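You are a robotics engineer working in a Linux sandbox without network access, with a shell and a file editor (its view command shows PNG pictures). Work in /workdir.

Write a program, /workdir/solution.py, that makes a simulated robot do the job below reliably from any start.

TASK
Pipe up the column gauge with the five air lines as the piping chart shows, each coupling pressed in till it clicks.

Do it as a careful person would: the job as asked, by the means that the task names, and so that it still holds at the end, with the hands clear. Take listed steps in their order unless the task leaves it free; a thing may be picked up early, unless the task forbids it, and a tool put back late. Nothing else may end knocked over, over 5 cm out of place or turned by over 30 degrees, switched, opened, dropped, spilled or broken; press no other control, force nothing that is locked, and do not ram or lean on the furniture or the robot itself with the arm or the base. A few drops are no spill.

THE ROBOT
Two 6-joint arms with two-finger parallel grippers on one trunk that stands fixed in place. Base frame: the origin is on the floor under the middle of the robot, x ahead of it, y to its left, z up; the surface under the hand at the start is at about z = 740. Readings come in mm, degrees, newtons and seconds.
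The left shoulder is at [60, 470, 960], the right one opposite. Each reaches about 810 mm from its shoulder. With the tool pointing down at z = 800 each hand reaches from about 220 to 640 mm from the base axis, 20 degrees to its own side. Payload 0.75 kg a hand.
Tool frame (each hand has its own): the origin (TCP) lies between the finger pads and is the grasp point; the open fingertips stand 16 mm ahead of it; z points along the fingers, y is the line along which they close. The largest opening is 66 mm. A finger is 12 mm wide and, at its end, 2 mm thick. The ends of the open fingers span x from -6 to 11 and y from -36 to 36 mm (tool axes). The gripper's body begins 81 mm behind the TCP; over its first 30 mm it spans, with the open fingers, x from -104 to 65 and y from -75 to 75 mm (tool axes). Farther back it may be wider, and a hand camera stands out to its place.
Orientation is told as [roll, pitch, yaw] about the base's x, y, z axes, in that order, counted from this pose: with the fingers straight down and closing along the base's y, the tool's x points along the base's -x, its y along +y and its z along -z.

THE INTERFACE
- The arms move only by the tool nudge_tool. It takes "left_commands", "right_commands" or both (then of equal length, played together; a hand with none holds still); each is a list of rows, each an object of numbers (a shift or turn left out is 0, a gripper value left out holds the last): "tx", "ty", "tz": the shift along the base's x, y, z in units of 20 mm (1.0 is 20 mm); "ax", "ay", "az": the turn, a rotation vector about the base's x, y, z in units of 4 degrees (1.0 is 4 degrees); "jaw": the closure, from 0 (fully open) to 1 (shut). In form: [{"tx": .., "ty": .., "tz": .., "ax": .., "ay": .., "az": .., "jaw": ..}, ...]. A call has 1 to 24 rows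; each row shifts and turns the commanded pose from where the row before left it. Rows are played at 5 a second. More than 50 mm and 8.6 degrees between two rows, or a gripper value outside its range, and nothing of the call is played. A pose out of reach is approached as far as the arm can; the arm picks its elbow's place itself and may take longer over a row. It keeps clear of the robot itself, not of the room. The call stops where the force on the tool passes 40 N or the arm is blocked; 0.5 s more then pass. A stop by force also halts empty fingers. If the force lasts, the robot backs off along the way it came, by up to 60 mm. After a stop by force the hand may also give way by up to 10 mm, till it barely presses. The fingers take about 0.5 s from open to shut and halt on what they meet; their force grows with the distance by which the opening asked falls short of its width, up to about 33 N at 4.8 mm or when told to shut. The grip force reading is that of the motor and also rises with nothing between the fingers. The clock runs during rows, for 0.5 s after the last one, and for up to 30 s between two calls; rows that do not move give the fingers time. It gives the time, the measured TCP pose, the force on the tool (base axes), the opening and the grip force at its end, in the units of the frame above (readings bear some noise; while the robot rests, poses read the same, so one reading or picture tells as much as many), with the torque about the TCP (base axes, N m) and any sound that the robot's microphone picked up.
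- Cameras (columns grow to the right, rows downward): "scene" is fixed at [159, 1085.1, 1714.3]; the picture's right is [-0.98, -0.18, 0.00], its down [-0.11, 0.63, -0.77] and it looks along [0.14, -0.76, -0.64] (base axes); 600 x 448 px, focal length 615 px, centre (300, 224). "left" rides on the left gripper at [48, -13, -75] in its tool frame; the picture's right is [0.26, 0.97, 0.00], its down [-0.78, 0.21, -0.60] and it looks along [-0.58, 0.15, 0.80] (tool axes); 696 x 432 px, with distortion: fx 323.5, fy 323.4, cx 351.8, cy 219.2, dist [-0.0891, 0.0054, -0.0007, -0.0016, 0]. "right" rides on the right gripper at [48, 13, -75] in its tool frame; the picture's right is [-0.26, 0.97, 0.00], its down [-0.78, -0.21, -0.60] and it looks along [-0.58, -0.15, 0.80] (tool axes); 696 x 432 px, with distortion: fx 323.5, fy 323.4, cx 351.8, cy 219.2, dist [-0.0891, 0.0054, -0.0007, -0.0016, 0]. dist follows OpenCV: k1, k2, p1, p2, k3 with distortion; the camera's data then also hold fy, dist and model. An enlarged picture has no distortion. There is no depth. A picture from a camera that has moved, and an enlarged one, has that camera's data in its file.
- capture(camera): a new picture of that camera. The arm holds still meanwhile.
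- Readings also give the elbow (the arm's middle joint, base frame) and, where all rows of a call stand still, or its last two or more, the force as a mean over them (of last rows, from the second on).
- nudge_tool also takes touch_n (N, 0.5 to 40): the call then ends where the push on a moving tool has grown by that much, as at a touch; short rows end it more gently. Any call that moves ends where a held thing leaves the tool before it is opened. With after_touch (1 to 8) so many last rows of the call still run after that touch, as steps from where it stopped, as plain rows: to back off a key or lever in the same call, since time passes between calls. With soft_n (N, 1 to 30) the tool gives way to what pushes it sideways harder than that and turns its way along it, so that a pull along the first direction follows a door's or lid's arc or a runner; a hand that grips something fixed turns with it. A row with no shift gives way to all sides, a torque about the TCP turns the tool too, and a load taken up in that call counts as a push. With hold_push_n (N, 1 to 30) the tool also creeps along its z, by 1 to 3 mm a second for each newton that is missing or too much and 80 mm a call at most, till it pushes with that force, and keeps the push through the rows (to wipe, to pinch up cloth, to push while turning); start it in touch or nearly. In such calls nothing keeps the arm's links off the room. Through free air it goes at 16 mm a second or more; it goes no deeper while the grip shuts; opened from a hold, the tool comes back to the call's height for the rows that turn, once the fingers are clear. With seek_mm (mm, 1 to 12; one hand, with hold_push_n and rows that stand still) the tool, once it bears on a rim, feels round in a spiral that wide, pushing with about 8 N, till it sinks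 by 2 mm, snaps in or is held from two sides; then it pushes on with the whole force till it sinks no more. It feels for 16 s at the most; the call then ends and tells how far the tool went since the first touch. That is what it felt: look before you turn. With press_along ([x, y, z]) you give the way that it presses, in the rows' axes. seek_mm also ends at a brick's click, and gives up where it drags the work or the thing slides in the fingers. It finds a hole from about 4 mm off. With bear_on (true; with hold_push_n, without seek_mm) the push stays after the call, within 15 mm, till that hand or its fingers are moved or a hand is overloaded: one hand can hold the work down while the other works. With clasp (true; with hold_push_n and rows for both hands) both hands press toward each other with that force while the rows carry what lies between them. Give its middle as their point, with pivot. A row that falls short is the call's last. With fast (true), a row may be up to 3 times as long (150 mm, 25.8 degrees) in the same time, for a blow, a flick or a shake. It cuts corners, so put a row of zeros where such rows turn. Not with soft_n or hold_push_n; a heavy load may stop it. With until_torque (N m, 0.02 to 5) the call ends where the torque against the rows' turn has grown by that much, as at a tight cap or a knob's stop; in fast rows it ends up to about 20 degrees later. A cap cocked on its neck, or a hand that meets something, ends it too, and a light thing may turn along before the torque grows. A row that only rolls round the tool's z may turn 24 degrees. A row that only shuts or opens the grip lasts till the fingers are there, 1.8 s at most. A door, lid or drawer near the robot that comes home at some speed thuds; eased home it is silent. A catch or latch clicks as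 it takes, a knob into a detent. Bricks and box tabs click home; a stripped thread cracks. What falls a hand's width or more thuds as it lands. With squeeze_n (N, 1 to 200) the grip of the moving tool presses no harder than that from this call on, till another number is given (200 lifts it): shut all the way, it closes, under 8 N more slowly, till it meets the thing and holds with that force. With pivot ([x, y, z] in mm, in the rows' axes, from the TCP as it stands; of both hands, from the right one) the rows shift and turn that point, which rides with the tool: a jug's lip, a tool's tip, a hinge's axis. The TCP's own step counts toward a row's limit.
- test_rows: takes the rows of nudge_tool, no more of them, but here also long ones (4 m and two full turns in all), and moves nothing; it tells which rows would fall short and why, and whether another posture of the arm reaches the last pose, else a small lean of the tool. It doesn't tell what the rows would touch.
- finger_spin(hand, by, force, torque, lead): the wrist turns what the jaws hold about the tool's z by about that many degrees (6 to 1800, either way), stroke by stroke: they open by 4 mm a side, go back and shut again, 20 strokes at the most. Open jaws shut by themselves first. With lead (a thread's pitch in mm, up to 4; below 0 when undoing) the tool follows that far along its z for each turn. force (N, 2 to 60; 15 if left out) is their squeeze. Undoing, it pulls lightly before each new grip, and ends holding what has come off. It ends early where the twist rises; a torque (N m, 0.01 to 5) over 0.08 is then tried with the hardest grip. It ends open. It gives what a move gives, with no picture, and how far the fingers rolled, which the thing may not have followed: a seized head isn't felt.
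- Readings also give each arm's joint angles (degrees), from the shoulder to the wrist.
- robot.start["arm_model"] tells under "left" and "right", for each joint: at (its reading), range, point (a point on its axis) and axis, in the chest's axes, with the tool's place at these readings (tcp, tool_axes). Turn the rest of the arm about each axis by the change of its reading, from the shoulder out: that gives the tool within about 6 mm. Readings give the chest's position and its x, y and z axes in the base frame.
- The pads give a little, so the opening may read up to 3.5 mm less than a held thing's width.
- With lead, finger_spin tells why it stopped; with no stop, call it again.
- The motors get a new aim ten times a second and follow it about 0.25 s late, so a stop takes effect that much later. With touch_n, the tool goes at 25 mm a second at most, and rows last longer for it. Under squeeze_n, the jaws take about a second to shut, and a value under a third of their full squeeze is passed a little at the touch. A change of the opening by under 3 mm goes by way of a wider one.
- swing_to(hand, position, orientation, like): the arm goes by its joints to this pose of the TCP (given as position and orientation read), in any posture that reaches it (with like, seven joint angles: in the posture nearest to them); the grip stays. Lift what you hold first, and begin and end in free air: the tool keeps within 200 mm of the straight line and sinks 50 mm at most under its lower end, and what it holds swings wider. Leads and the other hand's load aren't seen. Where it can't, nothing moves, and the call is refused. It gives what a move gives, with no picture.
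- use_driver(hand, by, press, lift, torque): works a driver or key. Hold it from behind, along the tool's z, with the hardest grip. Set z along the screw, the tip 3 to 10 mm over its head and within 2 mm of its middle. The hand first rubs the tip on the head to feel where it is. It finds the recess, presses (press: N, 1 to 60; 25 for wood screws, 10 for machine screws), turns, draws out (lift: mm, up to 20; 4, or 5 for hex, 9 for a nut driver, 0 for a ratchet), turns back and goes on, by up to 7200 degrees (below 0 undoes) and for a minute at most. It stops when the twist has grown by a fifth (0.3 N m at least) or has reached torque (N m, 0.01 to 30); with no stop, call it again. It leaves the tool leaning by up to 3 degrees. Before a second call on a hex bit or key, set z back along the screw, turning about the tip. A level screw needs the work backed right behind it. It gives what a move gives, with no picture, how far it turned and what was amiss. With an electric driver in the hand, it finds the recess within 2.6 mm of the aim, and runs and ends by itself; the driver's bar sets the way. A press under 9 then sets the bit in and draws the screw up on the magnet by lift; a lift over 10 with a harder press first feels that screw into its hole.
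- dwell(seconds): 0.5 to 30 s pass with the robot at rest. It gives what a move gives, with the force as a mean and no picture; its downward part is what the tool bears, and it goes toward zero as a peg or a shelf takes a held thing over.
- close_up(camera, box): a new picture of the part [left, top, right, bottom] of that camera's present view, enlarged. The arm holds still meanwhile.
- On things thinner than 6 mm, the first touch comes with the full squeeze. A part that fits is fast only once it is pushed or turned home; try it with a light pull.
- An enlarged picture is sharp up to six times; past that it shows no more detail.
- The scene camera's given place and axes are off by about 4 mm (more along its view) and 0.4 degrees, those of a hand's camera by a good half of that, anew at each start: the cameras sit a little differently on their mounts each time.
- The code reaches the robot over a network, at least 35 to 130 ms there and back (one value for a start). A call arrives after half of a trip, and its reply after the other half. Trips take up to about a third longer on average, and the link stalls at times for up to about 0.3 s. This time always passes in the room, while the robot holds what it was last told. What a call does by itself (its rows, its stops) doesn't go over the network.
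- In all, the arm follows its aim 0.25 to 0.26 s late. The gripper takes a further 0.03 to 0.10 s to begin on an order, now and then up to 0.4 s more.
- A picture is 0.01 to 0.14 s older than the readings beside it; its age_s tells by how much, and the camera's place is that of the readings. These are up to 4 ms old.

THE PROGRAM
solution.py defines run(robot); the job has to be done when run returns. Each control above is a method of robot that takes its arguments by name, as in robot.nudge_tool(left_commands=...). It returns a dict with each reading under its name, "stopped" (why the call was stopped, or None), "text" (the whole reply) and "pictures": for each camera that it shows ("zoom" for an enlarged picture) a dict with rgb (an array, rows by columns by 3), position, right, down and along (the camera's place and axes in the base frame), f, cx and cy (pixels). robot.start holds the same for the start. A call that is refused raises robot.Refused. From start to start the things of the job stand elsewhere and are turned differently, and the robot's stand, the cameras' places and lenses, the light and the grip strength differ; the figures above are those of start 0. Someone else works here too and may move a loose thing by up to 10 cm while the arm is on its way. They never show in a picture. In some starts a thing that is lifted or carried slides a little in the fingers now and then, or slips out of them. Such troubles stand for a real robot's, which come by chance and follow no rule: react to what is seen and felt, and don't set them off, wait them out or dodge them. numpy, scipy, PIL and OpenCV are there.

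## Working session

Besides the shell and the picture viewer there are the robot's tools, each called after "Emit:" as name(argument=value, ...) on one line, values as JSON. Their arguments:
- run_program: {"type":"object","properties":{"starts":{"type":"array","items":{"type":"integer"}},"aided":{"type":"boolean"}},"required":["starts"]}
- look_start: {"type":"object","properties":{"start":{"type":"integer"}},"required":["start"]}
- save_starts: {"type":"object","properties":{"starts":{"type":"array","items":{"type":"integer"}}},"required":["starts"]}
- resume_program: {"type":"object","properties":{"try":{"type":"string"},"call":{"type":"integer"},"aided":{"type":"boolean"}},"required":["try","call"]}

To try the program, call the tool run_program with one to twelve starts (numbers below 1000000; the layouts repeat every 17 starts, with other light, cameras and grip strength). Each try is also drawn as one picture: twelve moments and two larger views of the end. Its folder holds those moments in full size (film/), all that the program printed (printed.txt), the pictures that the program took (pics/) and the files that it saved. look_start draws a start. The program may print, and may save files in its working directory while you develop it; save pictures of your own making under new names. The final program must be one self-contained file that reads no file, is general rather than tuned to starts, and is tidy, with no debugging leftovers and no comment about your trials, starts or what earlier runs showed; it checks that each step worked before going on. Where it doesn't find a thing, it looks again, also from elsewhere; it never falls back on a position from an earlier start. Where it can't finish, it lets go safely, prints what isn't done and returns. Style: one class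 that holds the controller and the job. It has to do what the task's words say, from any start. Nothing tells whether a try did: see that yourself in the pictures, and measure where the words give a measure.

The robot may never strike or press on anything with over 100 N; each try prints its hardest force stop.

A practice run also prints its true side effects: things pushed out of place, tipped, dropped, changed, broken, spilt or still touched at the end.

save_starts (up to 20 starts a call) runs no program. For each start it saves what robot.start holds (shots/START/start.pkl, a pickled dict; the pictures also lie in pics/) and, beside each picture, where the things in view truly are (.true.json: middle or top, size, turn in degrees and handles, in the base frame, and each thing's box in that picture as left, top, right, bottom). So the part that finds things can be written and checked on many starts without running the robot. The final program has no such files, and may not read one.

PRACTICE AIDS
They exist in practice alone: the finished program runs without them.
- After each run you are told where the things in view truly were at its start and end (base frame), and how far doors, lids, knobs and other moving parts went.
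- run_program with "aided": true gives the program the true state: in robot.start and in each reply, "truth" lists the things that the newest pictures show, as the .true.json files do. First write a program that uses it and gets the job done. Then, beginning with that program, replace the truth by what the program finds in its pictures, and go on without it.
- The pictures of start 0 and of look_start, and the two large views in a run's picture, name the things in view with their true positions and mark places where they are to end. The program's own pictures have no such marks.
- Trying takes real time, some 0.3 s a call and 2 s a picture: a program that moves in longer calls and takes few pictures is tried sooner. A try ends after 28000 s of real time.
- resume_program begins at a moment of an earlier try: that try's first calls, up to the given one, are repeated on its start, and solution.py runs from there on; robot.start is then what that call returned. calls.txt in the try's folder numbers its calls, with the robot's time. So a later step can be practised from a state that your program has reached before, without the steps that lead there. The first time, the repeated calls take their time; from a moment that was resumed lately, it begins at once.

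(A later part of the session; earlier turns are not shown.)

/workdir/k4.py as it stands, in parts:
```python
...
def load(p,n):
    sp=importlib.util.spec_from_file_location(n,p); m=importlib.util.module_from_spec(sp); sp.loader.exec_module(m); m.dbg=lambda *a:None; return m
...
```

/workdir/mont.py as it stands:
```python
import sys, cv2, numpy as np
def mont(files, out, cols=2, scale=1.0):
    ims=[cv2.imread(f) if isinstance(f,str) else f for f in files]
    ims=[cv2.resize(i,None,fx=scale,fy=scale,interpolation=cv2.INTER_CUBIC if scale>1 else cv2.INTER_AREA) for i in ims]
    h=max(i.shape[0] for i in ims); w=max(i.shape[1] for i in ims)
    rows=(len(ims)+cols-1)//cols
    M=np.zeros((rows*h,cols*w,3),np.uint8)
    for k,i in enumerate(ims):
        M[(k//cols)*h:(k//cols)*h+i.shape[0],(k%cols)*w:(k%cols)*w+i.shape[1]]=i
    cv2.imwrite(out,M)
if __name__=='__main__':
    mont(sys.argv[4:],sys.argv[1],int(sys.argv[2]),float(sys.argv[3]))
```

Emit:
run_program(starts=[374,375,376,377,378,379,380,381,382,383,384,385])

```text
start 374: the program ran to its end; ended at 1072 s after 933 calls; force stops 0; side effects: none; picture: runs/044_start374/film.png
truly, at the start (base frame, mm): black air line middle [349.0, 240.0, 743.0]; black coupling middle [378.0, 409.0, 747.0], turned -12.0 degrees; black coupling middle [321.0, 71.0, 747.0], turned -12.0 degrees; blue air line middle [350.0, -181.0, 743.0]; blue coupling middle [328.0, -2.0, 747.0], turned 10.0 degrees; blue coupling middle [378.0, -359.0, 747.0], turned 2.0 degrees; yellow air line middle [421.0, -67.0, 742.0]; yellow coupling middle [441.0, 213.0, 747.0], turned -6.0 degrees; yellow coupling middle [411.0, -346.0, 747.0], turned -10.0 degrees; red air line middle [349.0, 23.0, 743.0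]; red coupling middle [362.0, 234.0, 747.0], turned -7.0 degrees; red coupling middle [320.0, -185.0, 747.0], turned -99.0 degrees; green air line middle [439.0, 55.0, 744.0]; green coupling middle [482.0, 293.0, 747.0], turned -9.0 degrees; green coupling middle [280.0, -1.0, 747.0], turned 141.0 degrees
truly, at the end (base frame, mm): black air line middle [574.0, 348.0, 867.0]; black coupling middle [540.0, 400.0, 789.0], turned 21.0 degrees; black coupling middle [540.0, 285.0, 790.0], turned 180.0 degrees; blue air line middle [565.0, 151.0, 876.0]; blue coupling middle [540.0, 230.0, 790.0], turned 1.0 degrees; blue coupling middle [540.0, 100.0, 789.0], turned 145.0 degrees; yellow air line middle [536.0, -134.0, 818.0]; yellow coupling middle [540.0, 40.0, 790.0], turned -6.0 degrees; yellow coupling middle [540.0, -285.0, 789.0], turned 176.0 degrees; red air line middle [566.0, -123.0, 889.0]; red coupling middle [540.0, -20.0, 789.0], turned -9.0 degrees; red coupling middle [540.0, -195.0, 789.0], turned -180.0 degrees; green air line middle [568.0, -243.0, 827.0]; green coupling middle [540.0, -80.0, 790.0], turned 6.0 degrees; green coupling middle [540.0, -375.0, 789.0], turned 164.0 degrees

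start 375: the program ran to its end; ended at 935 s after 803 calls; force stops 0; side effects: none; picture: runs/044_start375/film.png
truly, at the start (base frame, mm): black air line middle [364.0, 326.0, 744.0]; black coupling middle [377.0, 497.0, 747.0], turned -5.0 degrees; black coupling middle [335.0, 158.0, 747.0], turned -27.0 degrees; blue air line middle [323.0, 1.0, 743.0]; blue coupling middle [289.0, 179.0, 747.0], turned 9.0 degrees; blue coupling middle [357.0, -177.0, 747.0], turned 9.0 degrees; yellow air line middle [432.0, 27.0, 742.0]; yellow coupling middle [468.0, 306.0, 747.0], turned -12.0 degrees; yellow coupling middle [397.0, -252.0, 747.0], turned -12.0 degrees; red air line middle [416.0, 214.0, 744.0]; red coupling middle [452.0, 422.0, 747.0], turned -14.0 degrees; red coupling middle [358.0, 12.0, 747.0], turned -61.0 degrees; green air line middle [380.0, 174.0, 742.0]; green coupling middle [331.0, 439.0, 747.0], turned 3.0 degrees; green coupling middle [405.0, -95.0, 747.0], turned 0.0 degrees
truly, at the end (base frame, mm): black air line middle [551.0, 441.0, 879.0]; black coupling middle [540.0, 500.0, 789.0], turned -33.0 degrees; black coupling middle [540.0, 385.0, 789.0], turned -156.0 degrees; blue air line middle [568.0, 247.0, 870.0]; blue coupling middle [540.0, 330.0, 789.0], turned 19.0 degrees; blue coupling middle [540.0, 200.0, 789.0], turned 160.0 degrees; yellow air line middle [602.0, -52.0, 861.0]; yellow coupling middle [540.0, 140.0, 790.0], turned 7.0 degrees; yellow coupling middle [540.0, -185.0, 789.0], turned 174.0 degrees; red air line middle [519.0, 32.0, 812.0]; red coupling middle [540.0, -95.0, 789.0], turned 62.0 degrees; red coupling middle [540.0, 80.0, 789.0], turned 179.0 degrees; green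 air line middle [522.0, -83.0, 799.0]; green coupling middle [540.0, -275.0, 789.0], turned -11.0 degrees; green coupling middle [540.0, 20.0, 789.0], turned 179.0 degrees

start 376: the program ran to its end; ended at 1020 s after 851 calls; force stops 0; side effects: none; picture: runs/044_start376/film.png
truly, at the start (base frame, mm): black air line middle [363.0, 237.0, 743.0]; black coupling middle [394.0, 406.0, 747.0], turned -19.0 degrees; black coupling middle [331.0, 69.0, 747.0], turned -15.0 degrees; blue air line middle [377.0, -252.0, 743.0]; blue coupling middle [382.0, -70.0, 747.0], turned -3.0 degrees; blue coupling middle [373.0, -433.0, 747.0], turned -3.0 degrees; yellow air line middle [359.0, -6.0, 742.0]; yellow coupling middle [399.0, 273.0, 747.0], turned -15.0 degrees; yellow coupling middle [319.0, -284.0, 747.0], turned -14.0 degrees; red air line middle [321.0, 178.0, 743.0]; red coupling middle [338.0, 389.0, 747.0], turned -6.0 degrees; red coupling middle [304.0, -32.0, 747.0], turned -6.0 degrees; green air line middle [370.0, -6.0, 744.0]; green coupling middle [357.0, 264.0, 747.0], turned -82.0 degrees; green coupling middle [359.0, -277.0, 747.0], turned -5.0 degrees
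truly, at the end (base frame, mm): black air line middle [492.0, 309.0, 813.0]; black coupling middle [490.0, 285.0, 789.0], turned 5.0 degrees; black coupling middle [490.0, 400.0, 789.0], turned -122.0 degrees; blue air line middle [494.0, 115.0, 823.0]; blue coupling middle [490.0, 230.0, 789.0], turned -32.0 degrees; blue coupling middle [490.0, 100.0, 790.0], turned -154.0 degrees; yellow air line middle [490.0, -134.0, 828.0]; yellow coupling middle [490.0, 40.0, 790.0], turned 2.0 degrees; yellow coupling middle [490.0, -285.0, 790.0], turned 179.0 degrees; red air line middle [493.0, -59.0, 818.0]; red coupling middle [490.0, -20.0, 789.0], turned 1.0 degrees; red coupling middle [490.0, -195.0, 789.0], turned -171.0 degrees; green air line middle [475.0, -248.0, 788.0]; green coupling middle [490.0, -80.0, 789.0], turned -25.0 degrees; green coupling middle [490.0, -375.0, 789.0], turned 97.0 degrees

start 377: the program ran to its end; ended at 1154 s after 1021 calls; force stops 0; side effects: none; picture: runs/044_start377/film.png
truly, at the start (base frame, mm): black air line middle [414.0, 229.0, 743.0]; black coupling middle [453.0, 395.0, 747.0], turned -15.0 degrees; black coupling middle [375.0, 62.0, 747.0], turned -16.0 degrees; blue air line middle [427.0, -252.0, 743.0]; blue coupling middle [480.0, -79.0, 747.0], turned -19.0 degrees; blue coupling middle [371.0, -425.0, 747.0], turned -26.0 degrees; yellow air line middle [509.0, -159.0, 742.0]; yellow coupling middle [517.0, 122.0, 747.0], turned -4.0 degrees; yellow coupling middle [500.0, -441.0, 747.0], turned -4.0 degrees; red air line middle [419.0, -29.0, 743.0]; red coupling middle [428.0, 182.0, 747.0], turned -2.0 degrees; red coupling middle [391.0, -237.0, 747.0], turned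 -16.0 degrees; green air line middle [448.0, -51.0, 743.0]; green coupling middle [468.0, 220.0, 747.0], turned -5.0 degrees; green coupling middle [430.0, -321.0, 747.0], turned -8.0 degrees
truly, at the end (base frame, mm): black air line middle [613.0, 250.0, 874.0]; black coupling middle [590.0, 300.0, 789.0], turned 44.0 degrees; black coupling middle [590.0, 185.0, 789.0], turned -173.0 degrees; blue air line middle [595.0, 55.0, 836.0]; blue coupling middle [590.0, 130.0, 789.0], turned 121.0 degrees; blue coupling middle [590.0, 0.0, 789.0], turned -169.0 degrees; yellow air line middle [592.0, -253.0, 835.0]; yellow coupling middle [590.0, -60.0, 789.0], turned -59.0 degrees; yellow coupling middle [590.0, -385.0, 789.0], turned 159.0 degrees; red air line middle [577.0, -231.0, 804.0]; red coupling middle [590.0, -120.0, 790.0], turned 141.0 degrees; red coupling middle [590.0, -295.0, 789.0], turned 159.0 degrees; green air line middle [590.0, -299.0, 820.0]; green coupling middle [590.0, -180.0, 789.0], turned -2.0 degrees; green coupling middle [590.0, -475.0, 789.0], turned -152.0 degrees

start 378: the program ran to its end; ended at 1098 s after 995 calls; force stops 0; side effects: none; picture: runs/044_start378/film.png
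truly, at the start (base frame, mm): black air line middle [385.0, 361.0, 743.0]; black coupling middle [408.0, 531.0, 747.0], turned -10.0 degrees; black coupling middle [363.0, 191.0, 747.0], turned -10.0 degrees; blue air line middle [409.0, -147.0, 743.0]; blue coupling middle [382.0, 33.0, 747.0], turned 1.0 degrees; blue coupling middle [431.0, -327.0, 747.0], turned -1.0 degrees; yellow air line middle [497.0, 90.0, 742.0]; yellow coupling middle [507.0, 372.0, 747.0], turned -5.0 degrees; yellow coupling middle [488.0, -191.0, 747.0], turned -4.0 degrees; red air line middle [414.0, 45.0, 743.0]; red coupling middle [418.0, 256.0, 747.0], turned -8.0 degrees; red coupling middle [382.0, -159.0, 747.0], turned -108.0 degrees; green air line middle [447.0, 51.0, 742.0]; green coupling middle [464.0, 322.0, 747.0], turned -4.0 degrees; green coupling middle [429.0, -220.0, 747.0], turned -3.0 degrees
truly, at the end (base frame, mm): black air line middle [608.0, 402.0, 876.0]; black coupling middle [590.0, 450.0, 789.0], turned 54.0 degrees; black coupling middle [590.0, 335.0, 789.0], turned -164.0 degrees; blue air line middle [626.0, 210.0, 870.0]; blue coupling middle [590.0, 280.0, 789.0], turned 10.0 degrees; blue coupling middle [590.0, 150.0, 789.0], turned -120.0 degrees; yellow air line middle [598.0, -77.0, 816.0]; yellow coupling middle [590.0, 90.0, 789.0], turned -1.0 degrees; yellow coupling middle [618.0, -282.0, 759.0], turned -113.0 degrees; red air line middle [625.0, -72.0, 884.0]; red coupling middle [590.0, 30.0, 789.0], turned -9.0 degrees; red coupling middle [590.0, -145.0, 789.0], turned -179.0 degrees; green air line middle [608.0, -176.0, 825.0]; green coupling middle [590.0, -30.0, 789.0], turned 8.0 degrees; green coupling middle [590.0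, -325.0, 789.0], turned 170.0 degrees
Not done: the yellow line is not in port RING.

start 379: the program ran to its end; ended at 1043 s after 937 calls; force stops 0; side effects: none; picture: runs/044_start379/film.png
truly, at the start (base frame, mm): black air line middle [346.0, 295.0, 743.0]; black coupling middle [369.0, 465.0, 747.0], turned -7.0 degrees; black coupling middle [325.0, 124.0, 747.0], turned -6.0 degrees; blue air line middle [307.0, -182.0, 743.0]; blue coupling middle [323.0, -2.0, 747.0], turned -10.0 degrees; blue coupling middle [292.0, -363.0, 747.0], turned -8.0 degrees; yellow air line middle [450.0, -27.0, 742.0]; yellow coupling middle [468.0, 254.0, 747.0], turned -6.0 degrees; yellow coupling middle [432.0, -308.0, 747.0], turned -6.0 degrees; red air line middle [329.0, -86.0, 745.0]; red coupling middle [346.0, 29.0, 747.0], turned -84.0 degrees; red coupling middle [376.0, -252.0, 747.0], turned 171.0 degrees; green air line middle [403.0, 59.0, 744.0]; green coupling middle [431.0, 329.0, 747.0], turned -6.0 degrees; green coupling middle [413.0, -208.0, 747.0], turned -156.0 degrees
truly, at the end (base frame, mm): black air line middle [560.0, 349.0, 876.0]; black coupling middle [540.0, 400.0, 789.0], turned 58.0 degrees; black coupling middle [540.0, 285.0, 790.0], turned -167.0 degrees; blue air line middle [586.0, 168.0, 857.0]; blue coupling middle [540.0, 230.0, 790.0], turned 13.0 degrees; blue coupling middle [540.0, 100.0, 789.0], turned -85.0 degrees; yellow air line middle [544.0, -162.0, 807.0]; yellow coupling middle [540.0, 40.0, 789.0], turned -164.0 degrees; yellow coupling middle [540.0, -285.0, 789.0], turned 164.0 degrees; red air line middle [505.0, -105.0, 799.0]; red coupling middle [540.0, -20.0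, 789.0], turned 58.0 degrees; red coupling middle [540.0, -195.0, 789.0], turned 140.0 degrees; green air line middle [564.0, -203.0, 817.0]; green coupling middle [540.0, -80.0, 790.0], turned 61.0 degrees; green coupling middle [540.0, -375.0, 790.0], turned 159.0 degrees

start 380: the program ran to its end; ended at 843 s after 753 calls; force stops 0; side effects: none; picture: runs/044_start380/film.png
truly, at the start (base frame, mm): black air line middle [354.0, 314.0, 743.0]; black coupling middle [342.0, 485.0, 747.0], turned 2.0 degrees; black coupling middle [367.0, 142.0, 747.0], turned 2.0 degrees; blue air line middle [433.0, -286.0, 745.0]; blue coupling middle [538.0, -141.0, 747.0], turned -51.0 degrees; blue coupling middle [357.0, -450.0, 747.0], turned -20.0 degrees; yellow air line middle [466.0, 0.0, 742.0]; yellow coupling middle [495.0, 280.0, 747.0], turned -4.0 degrees; yellow coupling middle [447.0, -281.0, 747.0], turned 7.0 degrees; red air line middle [410.0, 41.0, 743.0]; red coupling middle [421.0, 253.0, 747.0], turned -4.0 degrees; red coupling middle [398.0, -170.0, 747.0], turned -4.0 degrees; green air line middle [437.0, 118.0, 742.0]; green coupling middle [436.0, 389.0, 747.0], turned -3.0 degrees; green coupling middle [437.0, -154.0, 747.0], turned -3.0 degrees
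truly, at the end (base frame, mm): black air line middle [612.0, 403.0, 873.0]; black coupling middle [590.0, 450.0, 789.0], turned 62.0 degrees; black coupling middle [590.0, 335.0, 789.0], turned -159.0 degrees; blue air line middle [621.0, 205.0, 873.0]; blue coupling middle [590.0, 150.0, 789.0], turned 6.0 degrees; blue coupling middle [590.0, 280.0, 789.0], turned -162.0 degrees; yellow air line middle [598.0, -107.0, 846.0]; yellow coupling middle [590.0, 90.0, 789.0], turned 4.0 degrees; yellow coupling middle [590.0, -235.0, 789.0], turned 136.0 degrees; red air line middle [615.0, -72.0, 888.0]; red coupling middle [590.0, 30.0, 789.0], turned -2.0 degrees; red coupling middle [590.0, -145.0, 789.0], turned 144.0 degrees; green air line middle [590.0, -176.0, 802.0]; green coupling middle [590.0, -30.0, 790.0], turned 4.0 degrees; green coupling middle [590.0, -325.0, 789.0], turned 161.0 degrees

start 381: the program ran to its end; ended at 1063 s after 897 calls; force stops 0; side effects: none; picture: runs/044_start381/film.png
truly, at the start (base frame, mm): black air line middle [315.0, 355.0, 743.0]; black coupling middle [365.0, 518.0, 747.0], turned -19.0 degrees; black coupling middle [264.0, 191.0, 747.0], turned -20.0 degrees; blue air line middle [370.0, -323.0, 743.0]; blue coupling middle [383.0, -142.0, 747.0], turned -3.0 degrees; blue coupling middle [358.0, -504.0, 747.0], turned -5.0 degrees; yellow air line middle [374.0, -54.0, 744.0]; yellow coupling middle [299.0, 212.0, 747.0], turned 26.0 degrees; yellow coupling middle [382.0, -334.0, 747.0], turned -179.0 degrees; red air line middle [381.0, 98.0, 744.0]; red coupling middle [405.0, 303.0, 747.0], turned -14.0 degrees; red coupling middle [429.0, -103.0, 747.0], turned 20.0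 degrees; green air line middle [316.0, -47.0, 742.0]; green coupling middle [328.0, 224.0, 747.0], turned -4.0 degrees; green coupling middle [305.0, -319.0, 747.0], turned -5.0 degrees
truly, at the end (base frame, mm): black air line middle [517.0, 354.0, 871.0]; black coupling middle [490.0, 400.0, 789.0], turned 65.0 degrees; black coupling middle [490.0, 285.0, 789.0], turned -174.0 degrees; blue air line middle [482.0, 126.0, 820.0]; blue coupling middle [490.0, 230.0, 790.0], turned 2.0 degrees; blue coupling middle [490.0, 100.0, 789.0], turned -151.0 degrees; yellow air line middle [472.0, -112.0, 800.0]; yellow coupling middle [490.0, 40.0, 788.0], turned 74.0 degrees; yellow coupling middle [490.0, -285.0, 789.0], turned 115.0 degrees; red air line middle [466.0, -80.0, 794.0]; red coupling middle [490.0, -20.0, 789.0], turned -4.0 degrees; red coupling middle [490.0, -195.0, 789.0], turned -85.0 degrees; green air line middle [474.0, -250.0, 792.0]; green coupling middle [490.0, -80.0, 790.0], turned -57.0 degrees; green coupling middle [490.0, -375.0, 789.0], turned 152.0 degrees

start 382: the program ran to its end; ended at 857 s after 754 calls; force stops 0; side effects: none; picture: runs/044_start382/film.png
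truly, at the start (base frame, mm): black air line middle [304.0, 216.0, 744.0]; black coupling middle [318.0, 387.0, 747.0], turned -5.0 degrees; black coupling middle [272.0, 49.0, 747.0], turned -109.0 degrees; blue air line middle [330.0, -295.0, 743.0]; blue coupling middle [316.0, -114.0, 747.0], turned 2.0 degrees; blue coupling middle [344.0, -476.0, 747.0], turned 2.0 degrees; yellow air line middle [474.0, 49.0, 742.0]; yellow coupling middle [481.0, 331.0, 747.0], turned -4.0 degrees; yellow coupling middle [467.0, -232.0, 747.0], turned -4.0 degrees; red air line middle [316.0, -52.0, 743.0]; red coupling middle [293.0, 158.0, 747.0], turned 22.0 degrees; red coupling middle [341.0, -262.0, 747.0], turned 8.0 degrees; green air line middle [412.0, 58.0, 742.0]; green coupling middle [422.0, 330.0, 747.0], turned -5.0 degrees; green coupling middle [401.0, -213.0, 747.0], turned -5.0 degrees
truly, at the end (base frame, mm): black air line middle [557.0, 349.0, 877.0]; black coupling middle [540.0, 400.0, 789.0], turned 56.0 degrees; black coupling middle [540.0, 285.0, 790.0], turned -171.0 degrees; blue air line middle [570.0, 156.0, 874.0]; blue coupling middle [540.0, 230.0, 789.0], turned 8.0 degrees; blue coupling middle [540.0, 100.0, 789.0], turned -149.0 degrees; yellow air line middle [526.0, -150.0, 791.0]; yellow coupling middle [540.0, 40.0, 789.0], turned -74.0 degrees; yellow coupling middle [540.0, -285.0, 789.0], turned 169.0 degrees; red air line middle [570.0, -123.0, 886.0]; red coupling middle [540.0, -20.0, 789.0], turned -7.0 degrees; red coupling middle [540.0, -195.0, 789.0], turned 142.0 degrees; green air line middle [538.0, -226.0, 801.0]; green coupling middle [540.0, -80.0, 789.0], turned 2.0 degrees; green coupling middle [540.0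, -375.0, 789.0], turned 161.0 degrees

start 383: the program ran to its end; ended at 913 s after 805 calls; force stops 0; side effects: none; picture: runs/044_start383/film.png
truly, at the start (base frame, mm): black air line middle [334.0, 140.0, 743.0]; black coupling middle [343.0, 311.0, 747.0], turned -5.0 degrees; black coupling middle [334.0, -32.0, 747.0], turned 1.0 degrees; blue air line middle [392.0, -306.0, 745.0]; blue coupling middle [326.0, -138.0, 747.0], turned -69.0 degrees; blue coupling middle [466.0, -471.0, 747.0], turned 20.0 degrees; yellow air line middle [452.0, -38.0, 742.0]; yellow coupling middle [458.0, 244.0, 747.0], turned -4.0 degrees; yellow coupling middle [445.0, -319.0, 747.0], turned -4.0 degrees; red air line middle [366.0, -110.0, 744.0]; red coupling middle [440.0, 81.0, 747.0], turned 2.0 degrees; red coupling middle [347.0, -319.0, 747.0], turned 1.0 degrees; green air line middle [385.0, -72.0, 742.0]; green coupling middle [391.0, 199.0, 747.0], turned -4.0 degrees; green coupling middle [368.0, -341.0, 747.0], turned -7.0 degrees
truly, at the end (base frame, mm): black air line middle [562.0, 247.0, 875.0]; black coupling middle [540.0, 300.0, 789.0], turned 15.0 degrees; black coupling middle [540.0, 185.0, 789.0], turned -175.0 degrees; blue air line middle [586.0, 70.0, 852.0]; blue coupling middle [540.0, 130.0, 789.0], turned -61.0 degrees; blue coupling middle [540.0, 0.0, 789.0], turned -177.0 degrees; yellow air line middle [534.0, -240.0, 814.0]; yellow coupling middle [540.0, -60.0, 789.0], turned 2.0 degrees; yellow coupling middle [540.0, -385.0, 789.0], turned 158.0 degrees; red air line middle [577.0, -200.0, 884.0]; red coupling middle [540.0, -120.0, 789.0], turned 34.0 degrees; red coupling middle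 [540.0, -295.0, 789.0], turned 171.0 degrees; green air line middle [557.0, -301.0, 820.0]; green coupling middle [540.0, -180.0, 789.0], turned 2.0 degrees; green coupling middle [540.0, -475.0, 790.0], turned -147.0 degrees

start 384: the program ran to its end; ended at 896 s after 774 calls; force stops 0; side effects: none; picture: runs/044_start384/film.png
truly, at the start (base frame, mm): black air line middle [330.0, 219.0, 743.0]; black coupling middle [328.0, 390.0, 747.0], turned -1.0 degrees; black coupling middle [333.0, 47.0, 747.0], turned -2.0 degrees; blue air line middle [342.0, -240.0, 743.0]; blue coupling middle [298.0, -64.0, 747.0], turned 9.0 degrees; blue coupling middle [381.0, -417.0, 747.0], turned 8.0 degrees; yellow air line middle [452.0, -98.0, 742.0]; yellow coupling middle [493.0, 176.0, 747.0], turned -24.0 degrees; yellow coupling middle [450.0, -378.0, 747.0], turned -2.0 degrees; red air line middle [365.0, 66.0, 743.0]; red coupling middle [369.0, 277.0, 747.0], turned -1.0 degrees; red coupling middle [334.0, -141.0, 747.0], turned -18.0 degrees; green air line middle [394.0, -20.0, 745.0]; green coupling middle [445.0, 246.0, 747.0], turned -13.0 degrees; green coupling middle [320.0, -280.0, 747.0], turned 157.0 degrees
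truly, at the end (base frame, mm): black air line middle [568.0, 251.0, 871.0]; black coupling middle [540.0, 300.0, 790.0], turned 29.0 degrees; black coupling middle [540.0, 185.0, 790.0], turned 178.0 degrees; blue air line middle [565.0, 73.0, 876.0]; blue coupling middle [540.0, 130.0, 789.0], turned -19.0 degrees; blue coupling middle [540.0, 0.0, 789.0], turned -177.0 degrees; yellow air line middle [534.0, -238.0, 810.0]; yellow coupling middle [540.0, -60.0, 789.0], turned 1.0 degrees; yellow coupling middle [540.0, -385.0, 789.0], turned 155.0 degrees; red air line middle [578.0, -204.0, 884.0]; red coupling middle [540.0, -120.0, 789.0], turned 31.0 degrees; red coupling middle [540.0, -295.0, 789.0], turned 165.0 degrees; green air line middle [548.0, -322.0, 821.0]; green coupling middle [540.0, -180.0, 789.0], turned 87.0 degrees; green coupling middle [540.0, -475.0, 789.0], turned 50.0 degrees

start 385: the program ran to its end; ended at 949 s after 809 calls; force stops 0; side effects: none; picture: runs/044_start385/film.png
truly, at the start (base frame, mm): black air line middle [432.0, 253.0, 743.0]; black coupling middle [443.0, 425.0, 747.0], turned -6.0 degrees; black coupling middle [421.0, 82.0, 747.0], turned -6.0 degrees; blue air line middle [383.0, -253.0, 744.0]; blue coupling middle [320.0, -83.0, 747.0], turned -77.0 degrees; blue coupling middle [447.0, -422.0, 747.0], turned 17.0 degrees; yellow air line middle [450.0, -11.0, 742.0]; yellow coupling middle [448.0, 270.0, 747.0], turned -2.0 degrees; yellow coupling middle [452.0, -293.0, 747.0], turned -2.0 degrees; red air line middle [347.0, -43.0, 743.0]; red coupling middle [351.0, 169.0, 747.0], turned -5.0 degrees; red coupling middle [327.0, -252.0, 747.0], turned -6.0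 degrees; green air line middle [377.0, 14.0, 743.0]; green coupling middle [385.0, 286.0, 747.0], turned -4.0 degrees; green coupling middle [366.0, -257.0, 747.0], turned -155.0 degrees
truly, at the end (base frame, mm): black air line middle [569.0, 299.0, 871.0]; black coupling middle [540.0, 350.0, 789.0], turned 36.0 degrees; black coupling middle [540.0, 235.0, 789.0], turned -176.0 degrees; blue air line middle [567.0, 124.0, 875.0]; blue coupling middle [540.0, 180.0, 789.0], turned -39.0 degrees; blue coupling middle [540.0, 50.0, 789.0], turned -163.0 degrees; yellow air line middle [524.0, -196.0, 785.0]; yellow coupling middle [540.0, -10.0, 789.0], turned -59.0 degrees; yellow coupling middle [540.0, -335.0, 790.0], turned 169.0 degrees; red air line middle [564.0, -172.0, 889.0]; red coupling middle [540.0, -70.0, 789.0], turned -26.0 degrees; red coupling middle [540.0, -245.0, 789.0], turned 177.0 degrees; green air line middle [534.0, -290.0, 809.0]; green coupling middle [540.0, -130.0, 789.0], turned 1.0 degrees; green coupling middle [540.0, -425.0, 790.0], turned 147.0 degrees
```

View /workdir/runs/044_start378/film.png

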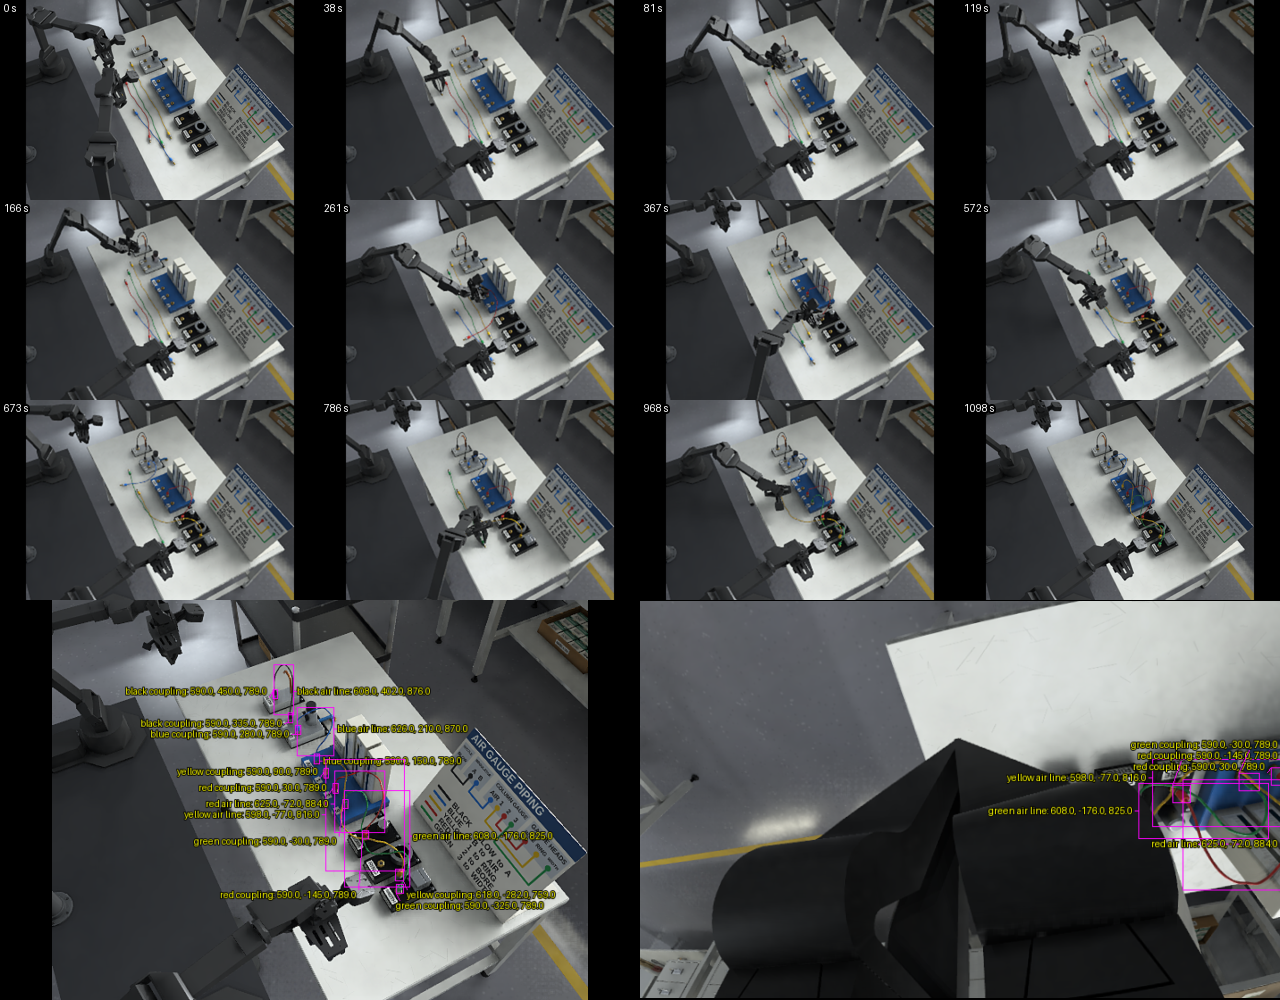

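```bash
cd /workdir; md5sum solution.py final_v1.py; cat runs/044_*/printed.txt; ls runs/044_start378/pics | wc -l; ls runs/044_start378/pics | grep png | tr '\n' ' ' | cut -c1-3000; ls runs/044_start378/film
```

```text
62cb539e10be7231fbab6958fa838fed  solution.py
62cb539e10be7231fbab6958fa838fed  final_v1.py
Not done: the yellow line is not in port RING.
502
000_left.png 000_right.png 000_scene.png 002_left.png 004_right.png 008_zoom.png 009_zoom.png 010_zoom.png 011_zoom.png 014_zoom.png 015_zoom.png 016_zoom.png 017_zoom.png 021_zoom.png 022_zoom.png 023_zoom.png 024_zoom.png 030_zoom.png 032_zoom.png 036_zoom.png 040_zoom.png 054_zoom.png 056_zoom.png 060_zoom.png 096_zoom.png 097_zoom.png 098_zoom.png 099_zoom.png 1001_zoom.png 1002_zoom.png 1003_zoom.png 1004_zoom.png 1007_zoom.png 1008_zoom.png 1009_zoom.png 1010_zoom.png 1014_zoom.png 1015_zoom.png 1016_zoom.png 1017_zoom.png 1020_zoom.png 1021_zoom.png 1022_zoom.png 1023_zoom.png 1026_zoom.png 1027_zoom.png 1028_zoom.png 1029_zoom.png 1032_zoom.png 1033_zoom.png 1034_zoom.png 1035_zoom.png 1038_zoom.png 1039_zoom.png 103_zoom.png 1040_zoom.png 1041_zoom.png 1044_zoom.png 1045_zoom.png 1046_zoom.png 1047_zoom.png 104_zoom.png 1050_zoom.png 1051_zoom.png 1052_zoom.png 1053_zoom.png 105_zoom.png 106_zoom.png 110_zoom.png 116_zoom.png 127_zoom.png 129_zoom.png 132_zoom.png 159_zoom.png 163_zoom.png 190_zoom.png 191_zoom.png 192_zoom.png 193_zoom.png 197_zoom.png 198_zoom.png 199_zoom.png 200_zoom.png 203_zoom.png 208_zoom.png 218_zoom.png 220_zoom.png 223_zoom.png 244_zoom.png 248_zoom.png 279_zoom.png 280_zoom.png 281_zoom.png 282_zoom.png 285_zoom.png 286_zoom.png 287_zoom.png 288_zoom.png 292_zoom.png 295_zoom.png 298_zoom.png 302_zoom.png 312_zoom.png 314_zoom.png 317_zoom.png 345_zoom.png 349_zoom.png 380_zoom.png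 381_zoom.png 382_zoom.png 383_zoom.png 386_zoom.png 387_zoom.png 388_zoom.png 389_zoom.png 392_zoom.png 397_zoom.png 407_zoom.png 410_zoom.png 413_zoom.png 433_zoom.png 442_zoom.png 464_zoom.png 487_zoom.png 507_zoom.png 516_zoom.png 522_zoom.png 523_zoom.png 524_zoom.png 525_zoom.png 528_zoom.png 529_zoom.png 530_zoom.png 531_zoom.png 535_zoom.png 539_zoom.png 556_zoom.png 557_zoom.png 558_zoom.png 559_zoom.png 562_zoom.png 563_zoom.png 564_zoom.png 565_zoom.png 569_zoom.png 573_zoom.png 584_zoom.png 586_zoom.png 589_zoom.png 614_zoom.png 615_zoom.png 616_zoom.png 617_zoom.png 620_zoom.png 621_zoom.png 622_zoom.png 623_zoom.png 627_zoom.png 631_zoom.png 644_zoom.png 646_zoom.png 649_zoom.png 673_zoom.png 677_zoom.png 704_zoom.png 705_zoom.png 706_zoom.png 707_zoom.png 710_zoom.png 711_zoom.png 712_zoom.png 713_zoom.png 716_zoom.png 720_zoom.png 731_zoom.png 733_zoom.png 736_zoom.png 754_zoom.png 759_zoom.png 787_zoom.png 788_zoom.png 789_zoom.png 790_zoom.png 793_zoom.png 794_zoom.png 795_zoom.png 796_zoom.png 799_zoom.png 804_zoom.png 816_zoom.png 818_zoom.png 821_zoom.png 841_zoom.png 846_zoom.png 874_zoom.png 875_zoom.png 876_zoom.png 877_zoom.png 880_zoom.png 881_zoom.png 882_zoom.png 883_zoom.png 886_zoom.png 890_zoom.png 900_zoom.png 902_zoom.png 905_zoom.png 935_zoom.png 936_zoom.png 937_zoom.png 938_zoom.png 941_zoom.png 942_zoom.png 943_zoom.png 944_zoom.png 947_zoom.png 948_zoom.png 949_zoom.png 950_zoom.png 953_zoom.png 954_zoom.png 955_zoom.png 956_zoom.png 959_zoom.png 960_zoom.png 961_zoom.png 962_zoom.png 965_zoom.p
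00_0s.png
01_38s.png
02_81s.png
03_119s.png
04_166s.png
05_261s.png
06_367s.png
07_572s.png
08_673s.png
09_786s.png
10_968s.png
11_1098s.png
```

```bash
cd /workdir && python3 - <<'E'
import cv2
from mont import mont
ims=[]
for n in (397,407,410,413,433,442,464,487,507,516,525,531):
    im=cv2.resize(cv2.imread('runs/044_start378/pics/%03d_zoom.png'%n),(696,432)); cv2.putText(im,str(n),(10,40),0,1.2,(255,0,255),2); ims.append(im)
mont(ims,'v/m.jpg',3,0.62)
E
sed -n '380,500p' runs/044_start378/calls.txt | awk '{printf "%s:%s:%s ", $1,$2,substr($4,1,2)}'
```

```text
380:446.2:nu 381:463.0:nu 382:464.2:nu 383:465.5:nu 384:466.9:nu 385:468.3:nu 386:469.6:nu 387:471.0:nu 388:472.4:nu 389:472.4:cl 390:474.6:nu 391:475.5:nu 392:476.7:nu 393:477.4:nu 394:478.2:nu 395:479.0:nu 396:479.8:nu 397:480.5:nu 398:480.6:cl 399:481.6:nu 400:482.4:nu 401:483.1:nu 402:483.9:nu 403:484.7:nu 404:485.6:nu 405:486.4:nu 406:487.2:nu 407:488.3:nu 408:489.7:nu 409:491.1:nu 410:492.4:nu 411:493.8:nu 412:495.2:nu 413:496.6:nu 414:497.9:nu 415:499.3:nu 416:500.3:nu 417:501.6:nu 418:502.6:nu 419:502.7:cl 420:503.7:nu 421:504.5:nu 422:505.3:nu 423:506.1:nu 424:506.8:nu 425:507.8:nu 426:508.7:nu 427:509.5:nu 428:510.2:nu 429:511.5:nu 430:512.8:nu 431:514.2:nu 432:515.6:nu 433:516.9:nu 434:518.3:nu 435:519.7:nu 436:521.0:nu 437:522.4:nu 438:523.2:nu 439:524.4:nu 440:525.1:nu 441:525.2:cl 442:526.2:nu 443:527.0:nu 444:528.0:nu 445:528.7:nu 446:529.5:nu 447:530.3:nu 448:531.0:nu 449:532.2:nu 450:533.6:nu 451:535.0:nu 452:536.3:nu 453:537.8:nu 454:539.1:nu 455:540.5:nu 456:541.9:nu 457:542.8:nu 458:544.0:nu 459:544.8:nu 460:544.8:cl 461:546.0:nu 462:547.0:nu 463:547.8:nu 464:548.7:nu 465:549.5:nu 466:550.5:nu 467:551.6:nu 468:552.4:nu 469:552.5:cl 470:553.7:nu 471:555.1:nu 472:556.0:nu 473:558.5:nu 474:559.9:nu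 475:559.9:cl 476:560.0:cl 477:560.0:cl 478:560.1:cl 479:562.0:nu 480:563.1:nu 481:563.2:cl 482:563.3:cl 483:563.4:cl 484:563.4:cl 485:568.3:nu 486:571.9:nu 487:571.9:cl 488:573.0:nu 489:574.5:nu 490:575.6:nu 491:575.7:cl 492:576.8:nu 493:577.6:nu 494:578.4:nu 495:579.4:nu 496:580.9:nu 497:581.8:nu 498:584.0:nu 499:585.8:nu 500:587.5:nu 
```

View /workdir/v/m.jpg

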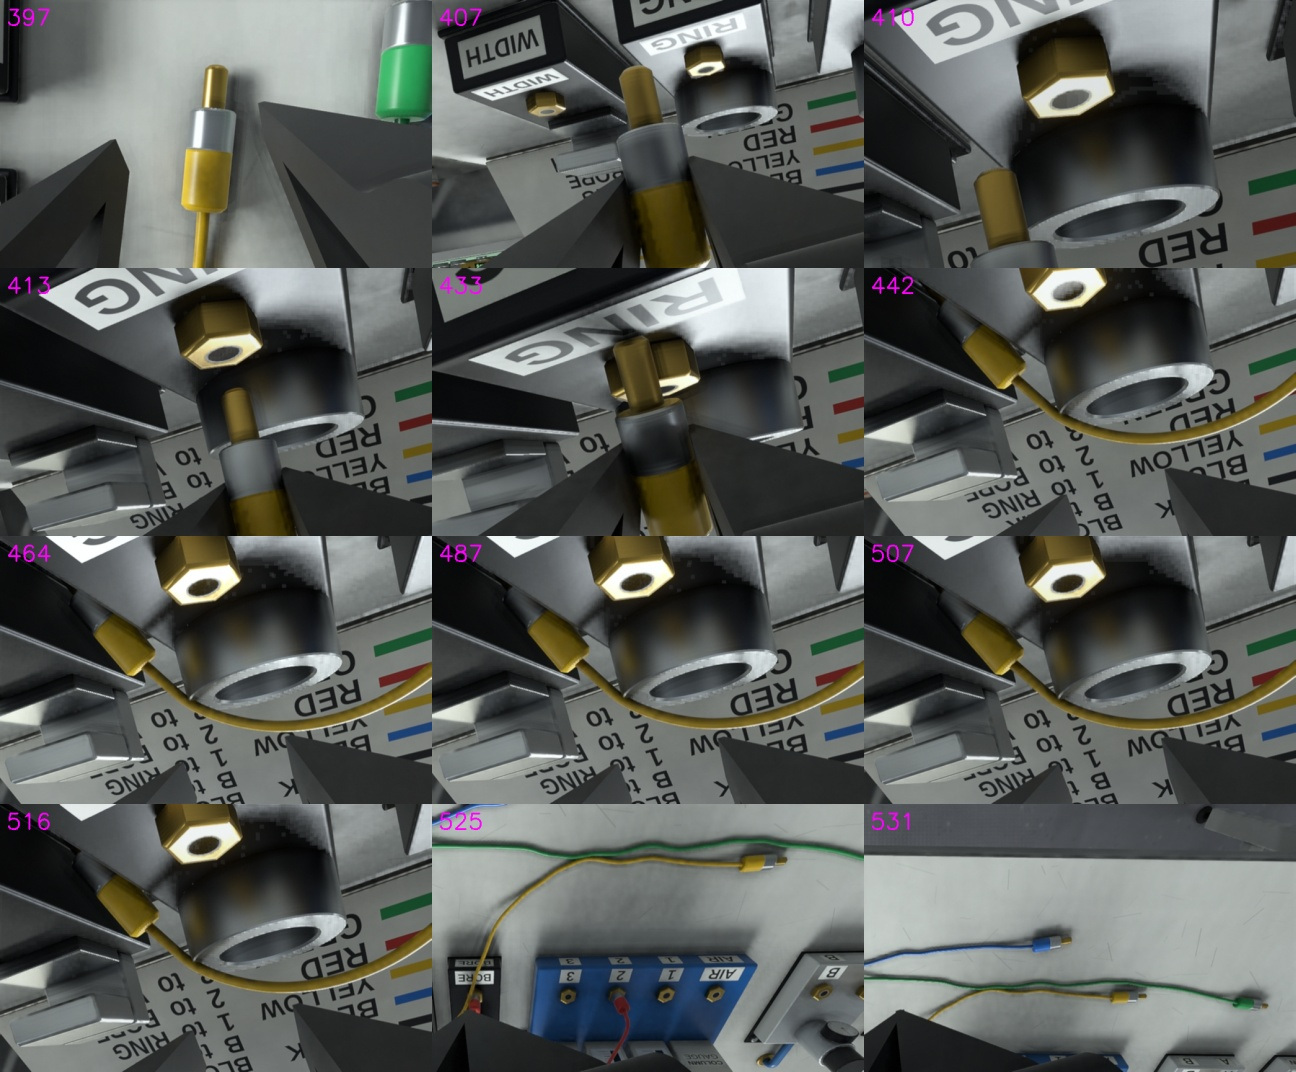

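```bash
cd /workdir && cat runs/044_start378/pics/433_zoom.json; python3 - <<'E'
import json,numpy as np
np.set_printoptions(precision=1,suppress=True)
for n in (407,410,413,433,442,464,487,507,516, 129,132,159,163):
    j=json.load(open('runs/044_start378/pics/%03d_zoom.json'%n)); print(n,np.array(j['position']),np.array(j['along']).round(3).tolist())
E
sed -n '358,392p' runs/044_start378/calls.txt | awk '{printf "%s:%s:%s ", $1,$2,substr($4,1,2)}'; echo;  sed -n '110,150p' runs/044_start378/calls.txt | awk '{printf "%s:%s:%s ", $1,$2,substr($4,1,2)}'; echo; grep -h "   socket\|   pulled" runs/03[6]*/log.txt runs/04[01]*/log.txt | wc -l;  grep -h -B1 -A2 "   pulled" runs/03[6]*/log.txt runs/04[01]*/log.txt | cut -c1-110 | head -80
```

```text
{"position": [496.8, -214.5, 803.7], "right": [0.3147, 0.9072, 0.2792], "down": [-0.197, -0.2253, 0.9542], "along": [0.9285, -0.3553, 0.1078], "f": 739.8, "cx": 378.3, "cy": 426.9, "age_s": 0.041}407 [ 365.8 -206.6  865. ] [0.936, -0.35, 0.048]
410 [ 469.  -222.7  838.9] [0.934, -0.348, 0.081]
413 [ 498.4 -212.3  824.3] [0.929, -0.352, 0.111]
433 [ 496.8 -214.5  803.7] [0.928, -0.355, 0.108]
442 [ 491.  -212.6  841.7] [0.929, -0.351, 0.119]
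464 [ 489.8 -214.1  835.7] [0.93, -0.35, 0.11]
487 [ 489.4 -213.3  837. ] [0.928, -0.356, 0.11]
507 [ 490.  -211.4  838. ] [0.929, -0.354, 0.106]
516 [ 490.3 -212.6  837.9] [0.929, -0.354, 0.112]
129 [495.1 373.7 837.8] [0.776, 0.628, 0.055]
132 [518.6 402.7 823.9] [0.776, 0.624, 0.098]
159 [518.3 402.4 804.2] [0.782, 0.615, 0.106]
163 [516.4 399.8 833.8] [0.778, 0.62, 0.105]
358:414.9:nu 359:415.9:nu 360:417.6:nu 361:419.1:nu 362:421.2:nu 363:424.4:nu 364:429.4:nu 365:429.5:cl 366:432.0:nu 367:432.1:cl 368:433.8:nu 369:434.6:nu 370:434.7:cl 371:435.7:nu 372:436.5:nu 373:437.2:nu 374:438.0:nu 375:439.2:nu 376:440.6:nu 377:441.9:nu 378:443.3:nu 379:444.7:nu 380:446.2:nu 381:463.0:nu 382:464.2:nu 383:465.5:nu 384:466.9:nu 385:468.3:nu 386:469.6:nu 387:471.0:nu 388:472.4:nu 389:472.4:cl 390:474.6:nu 391:475.5:nu 392:476.7:nu 
110:123.4:nu 111:124.4:nu 112:124.4:cl 113:125.4:nu 114:126.2:nu 115:127.0:nu 116:127.7:nu 117:128.5:nu 118:129.3:nu 119:130.5:nu 120:131.9:nu 121:133.3:nu 122:134.6:nu 123:136.0:nu 124:137.3:nu 125:138.7:nu 126:140.1:nu 127:141.5:nu 128:142.8:nu 129:144.2:nu 130:145.6:nu 131:146.9:nu 132:148.3:nu 133:149.8:nu 134:151.1:nu 135:151.2:cl 136:152.9:nu 137:154.3:nu 138:155.1:nu 139:155.1:cl 140:156.3:nu 141:157.0:nu 142:157.8:nu 143:158.6:nu 144:159.4:nu 145:160.2:nu 146:160.9:nu 147:162.1:nu 148:163.5:nu 149:164.8:nu 150:166.2:nu 
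192
   socket [-1.3  1.2 -4. ] 17.1
   pulled [-0.2 -1.9  5.1] [2.5, -1.7, -4.0]
   held 0.73 [ 6.1 -0.2 11.6] [-0.1 71.8  0.1]
   down miss [ 1.3 -1.5 -1.4] 0
--
   press False 0 [0. 0. 0.] [0.5 1.1 1.5]
   pulled [-1.3 -1.1  4.3] [2.7, -1.5, -4.2]
   held 0.77 [ 5.   0.1 13.1] [-0.3 58.1  0.2]
   down miss [ 1.1  0.  -3. ] 2
--
   press False 0 [0. 0. 0.] [ 4.5 -1.9  6.7]
   pulled [ 2.7  4.4 10.4] [3.1, 1.3, -2.3]
   held 0.76 [ 3.1 -0.  11. ] [ 1.1 67.9 -0.7]
   down miss [ 2.1 -0.1  1.3] 0
--
   press False 0 [0. 0. 0.] [0.2 0.3 7.2]
   pulled [-1.8 -0.9  2.8] [2.9, 2.6, -3.0]
   held 0.65 [ 6.2  0.  14.6] [-0.2 60.9  0.1]
   down miss [ 0.3 -0.3 -2.8] 3
--
   press False 0 [0. 0. 0.] [-0.3 -3.3  9.8]
   pulled [-3.3  4.4 -0.2] [3.3, 3.4, -3.4]
   held 0.71 [ 5.2  0.1 11. ] [ 0.2 78.9 -0.2]
  PLUG FAILED 12.7
--
   socket [-2.6 -1.4 -9.3] 12.2
   pulled [ 1.7 -1.3  9.7] [1.9, -1.6, -3.0]
   held 0.64 [ 4.6 -0.2 13.1] [-0.6 59.7  0.3]
   down miss [ 1.5 -1.  -1.5] 3
--
   socket [ 1.6  0.4 -3.4] 17.2
   pulled [ 1.8 -1.1  8.6] [2.0, -1.6, -3.5]
   held 0.63 [ 3.3 -0.1 10.3] [-0.3 77.4  0.3]
  PLUG FAILED 12.8
--
   socket [-1.7 -0.4 -4. ] 16.5
   pulled [0.9 0.1 6.1] [2.3, -1.0, -3.4]
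   held 0.76 [ 3.4 -0.1 10.5] [-0.1 71.6  0. ]
   down miss [ 1.2 -0.9  2.4] 1
--
   socket [ 4.2  4.4 -4.3] 4.6
   pulled [-2.8 -2.2  0.9] [1.5, -0.4, -3.9]
   held 0.70 [ 1.3 -0.1  9. ] [ 0.5 69.7 -0.3]
   down miss [-0.3 -0.8 -2.5] 3
--
   press False 0 [0. 0. 0.] [5.7 2.6 8. ]
   pulled [-4.  -3.7  4.8] [-0.4, -0.3, -3.0]
   held 0.79 [ 5.1  0.1 12.2] [ 0.4 70.2 -0.3]
   down miss [-0.2  0.1 -2.1] 0
--
   socket [-2.6 -0.4 -4.7] 8.5
   pulled [ 0.9 -0.1  7.8] [3.2, -1.9, -2.2]
   held 0.58 [ 4.5 -0.2 12.7] [-0.2 57.8  0.1]
   down miss [ 0.   0.1 -1.8] 3
```

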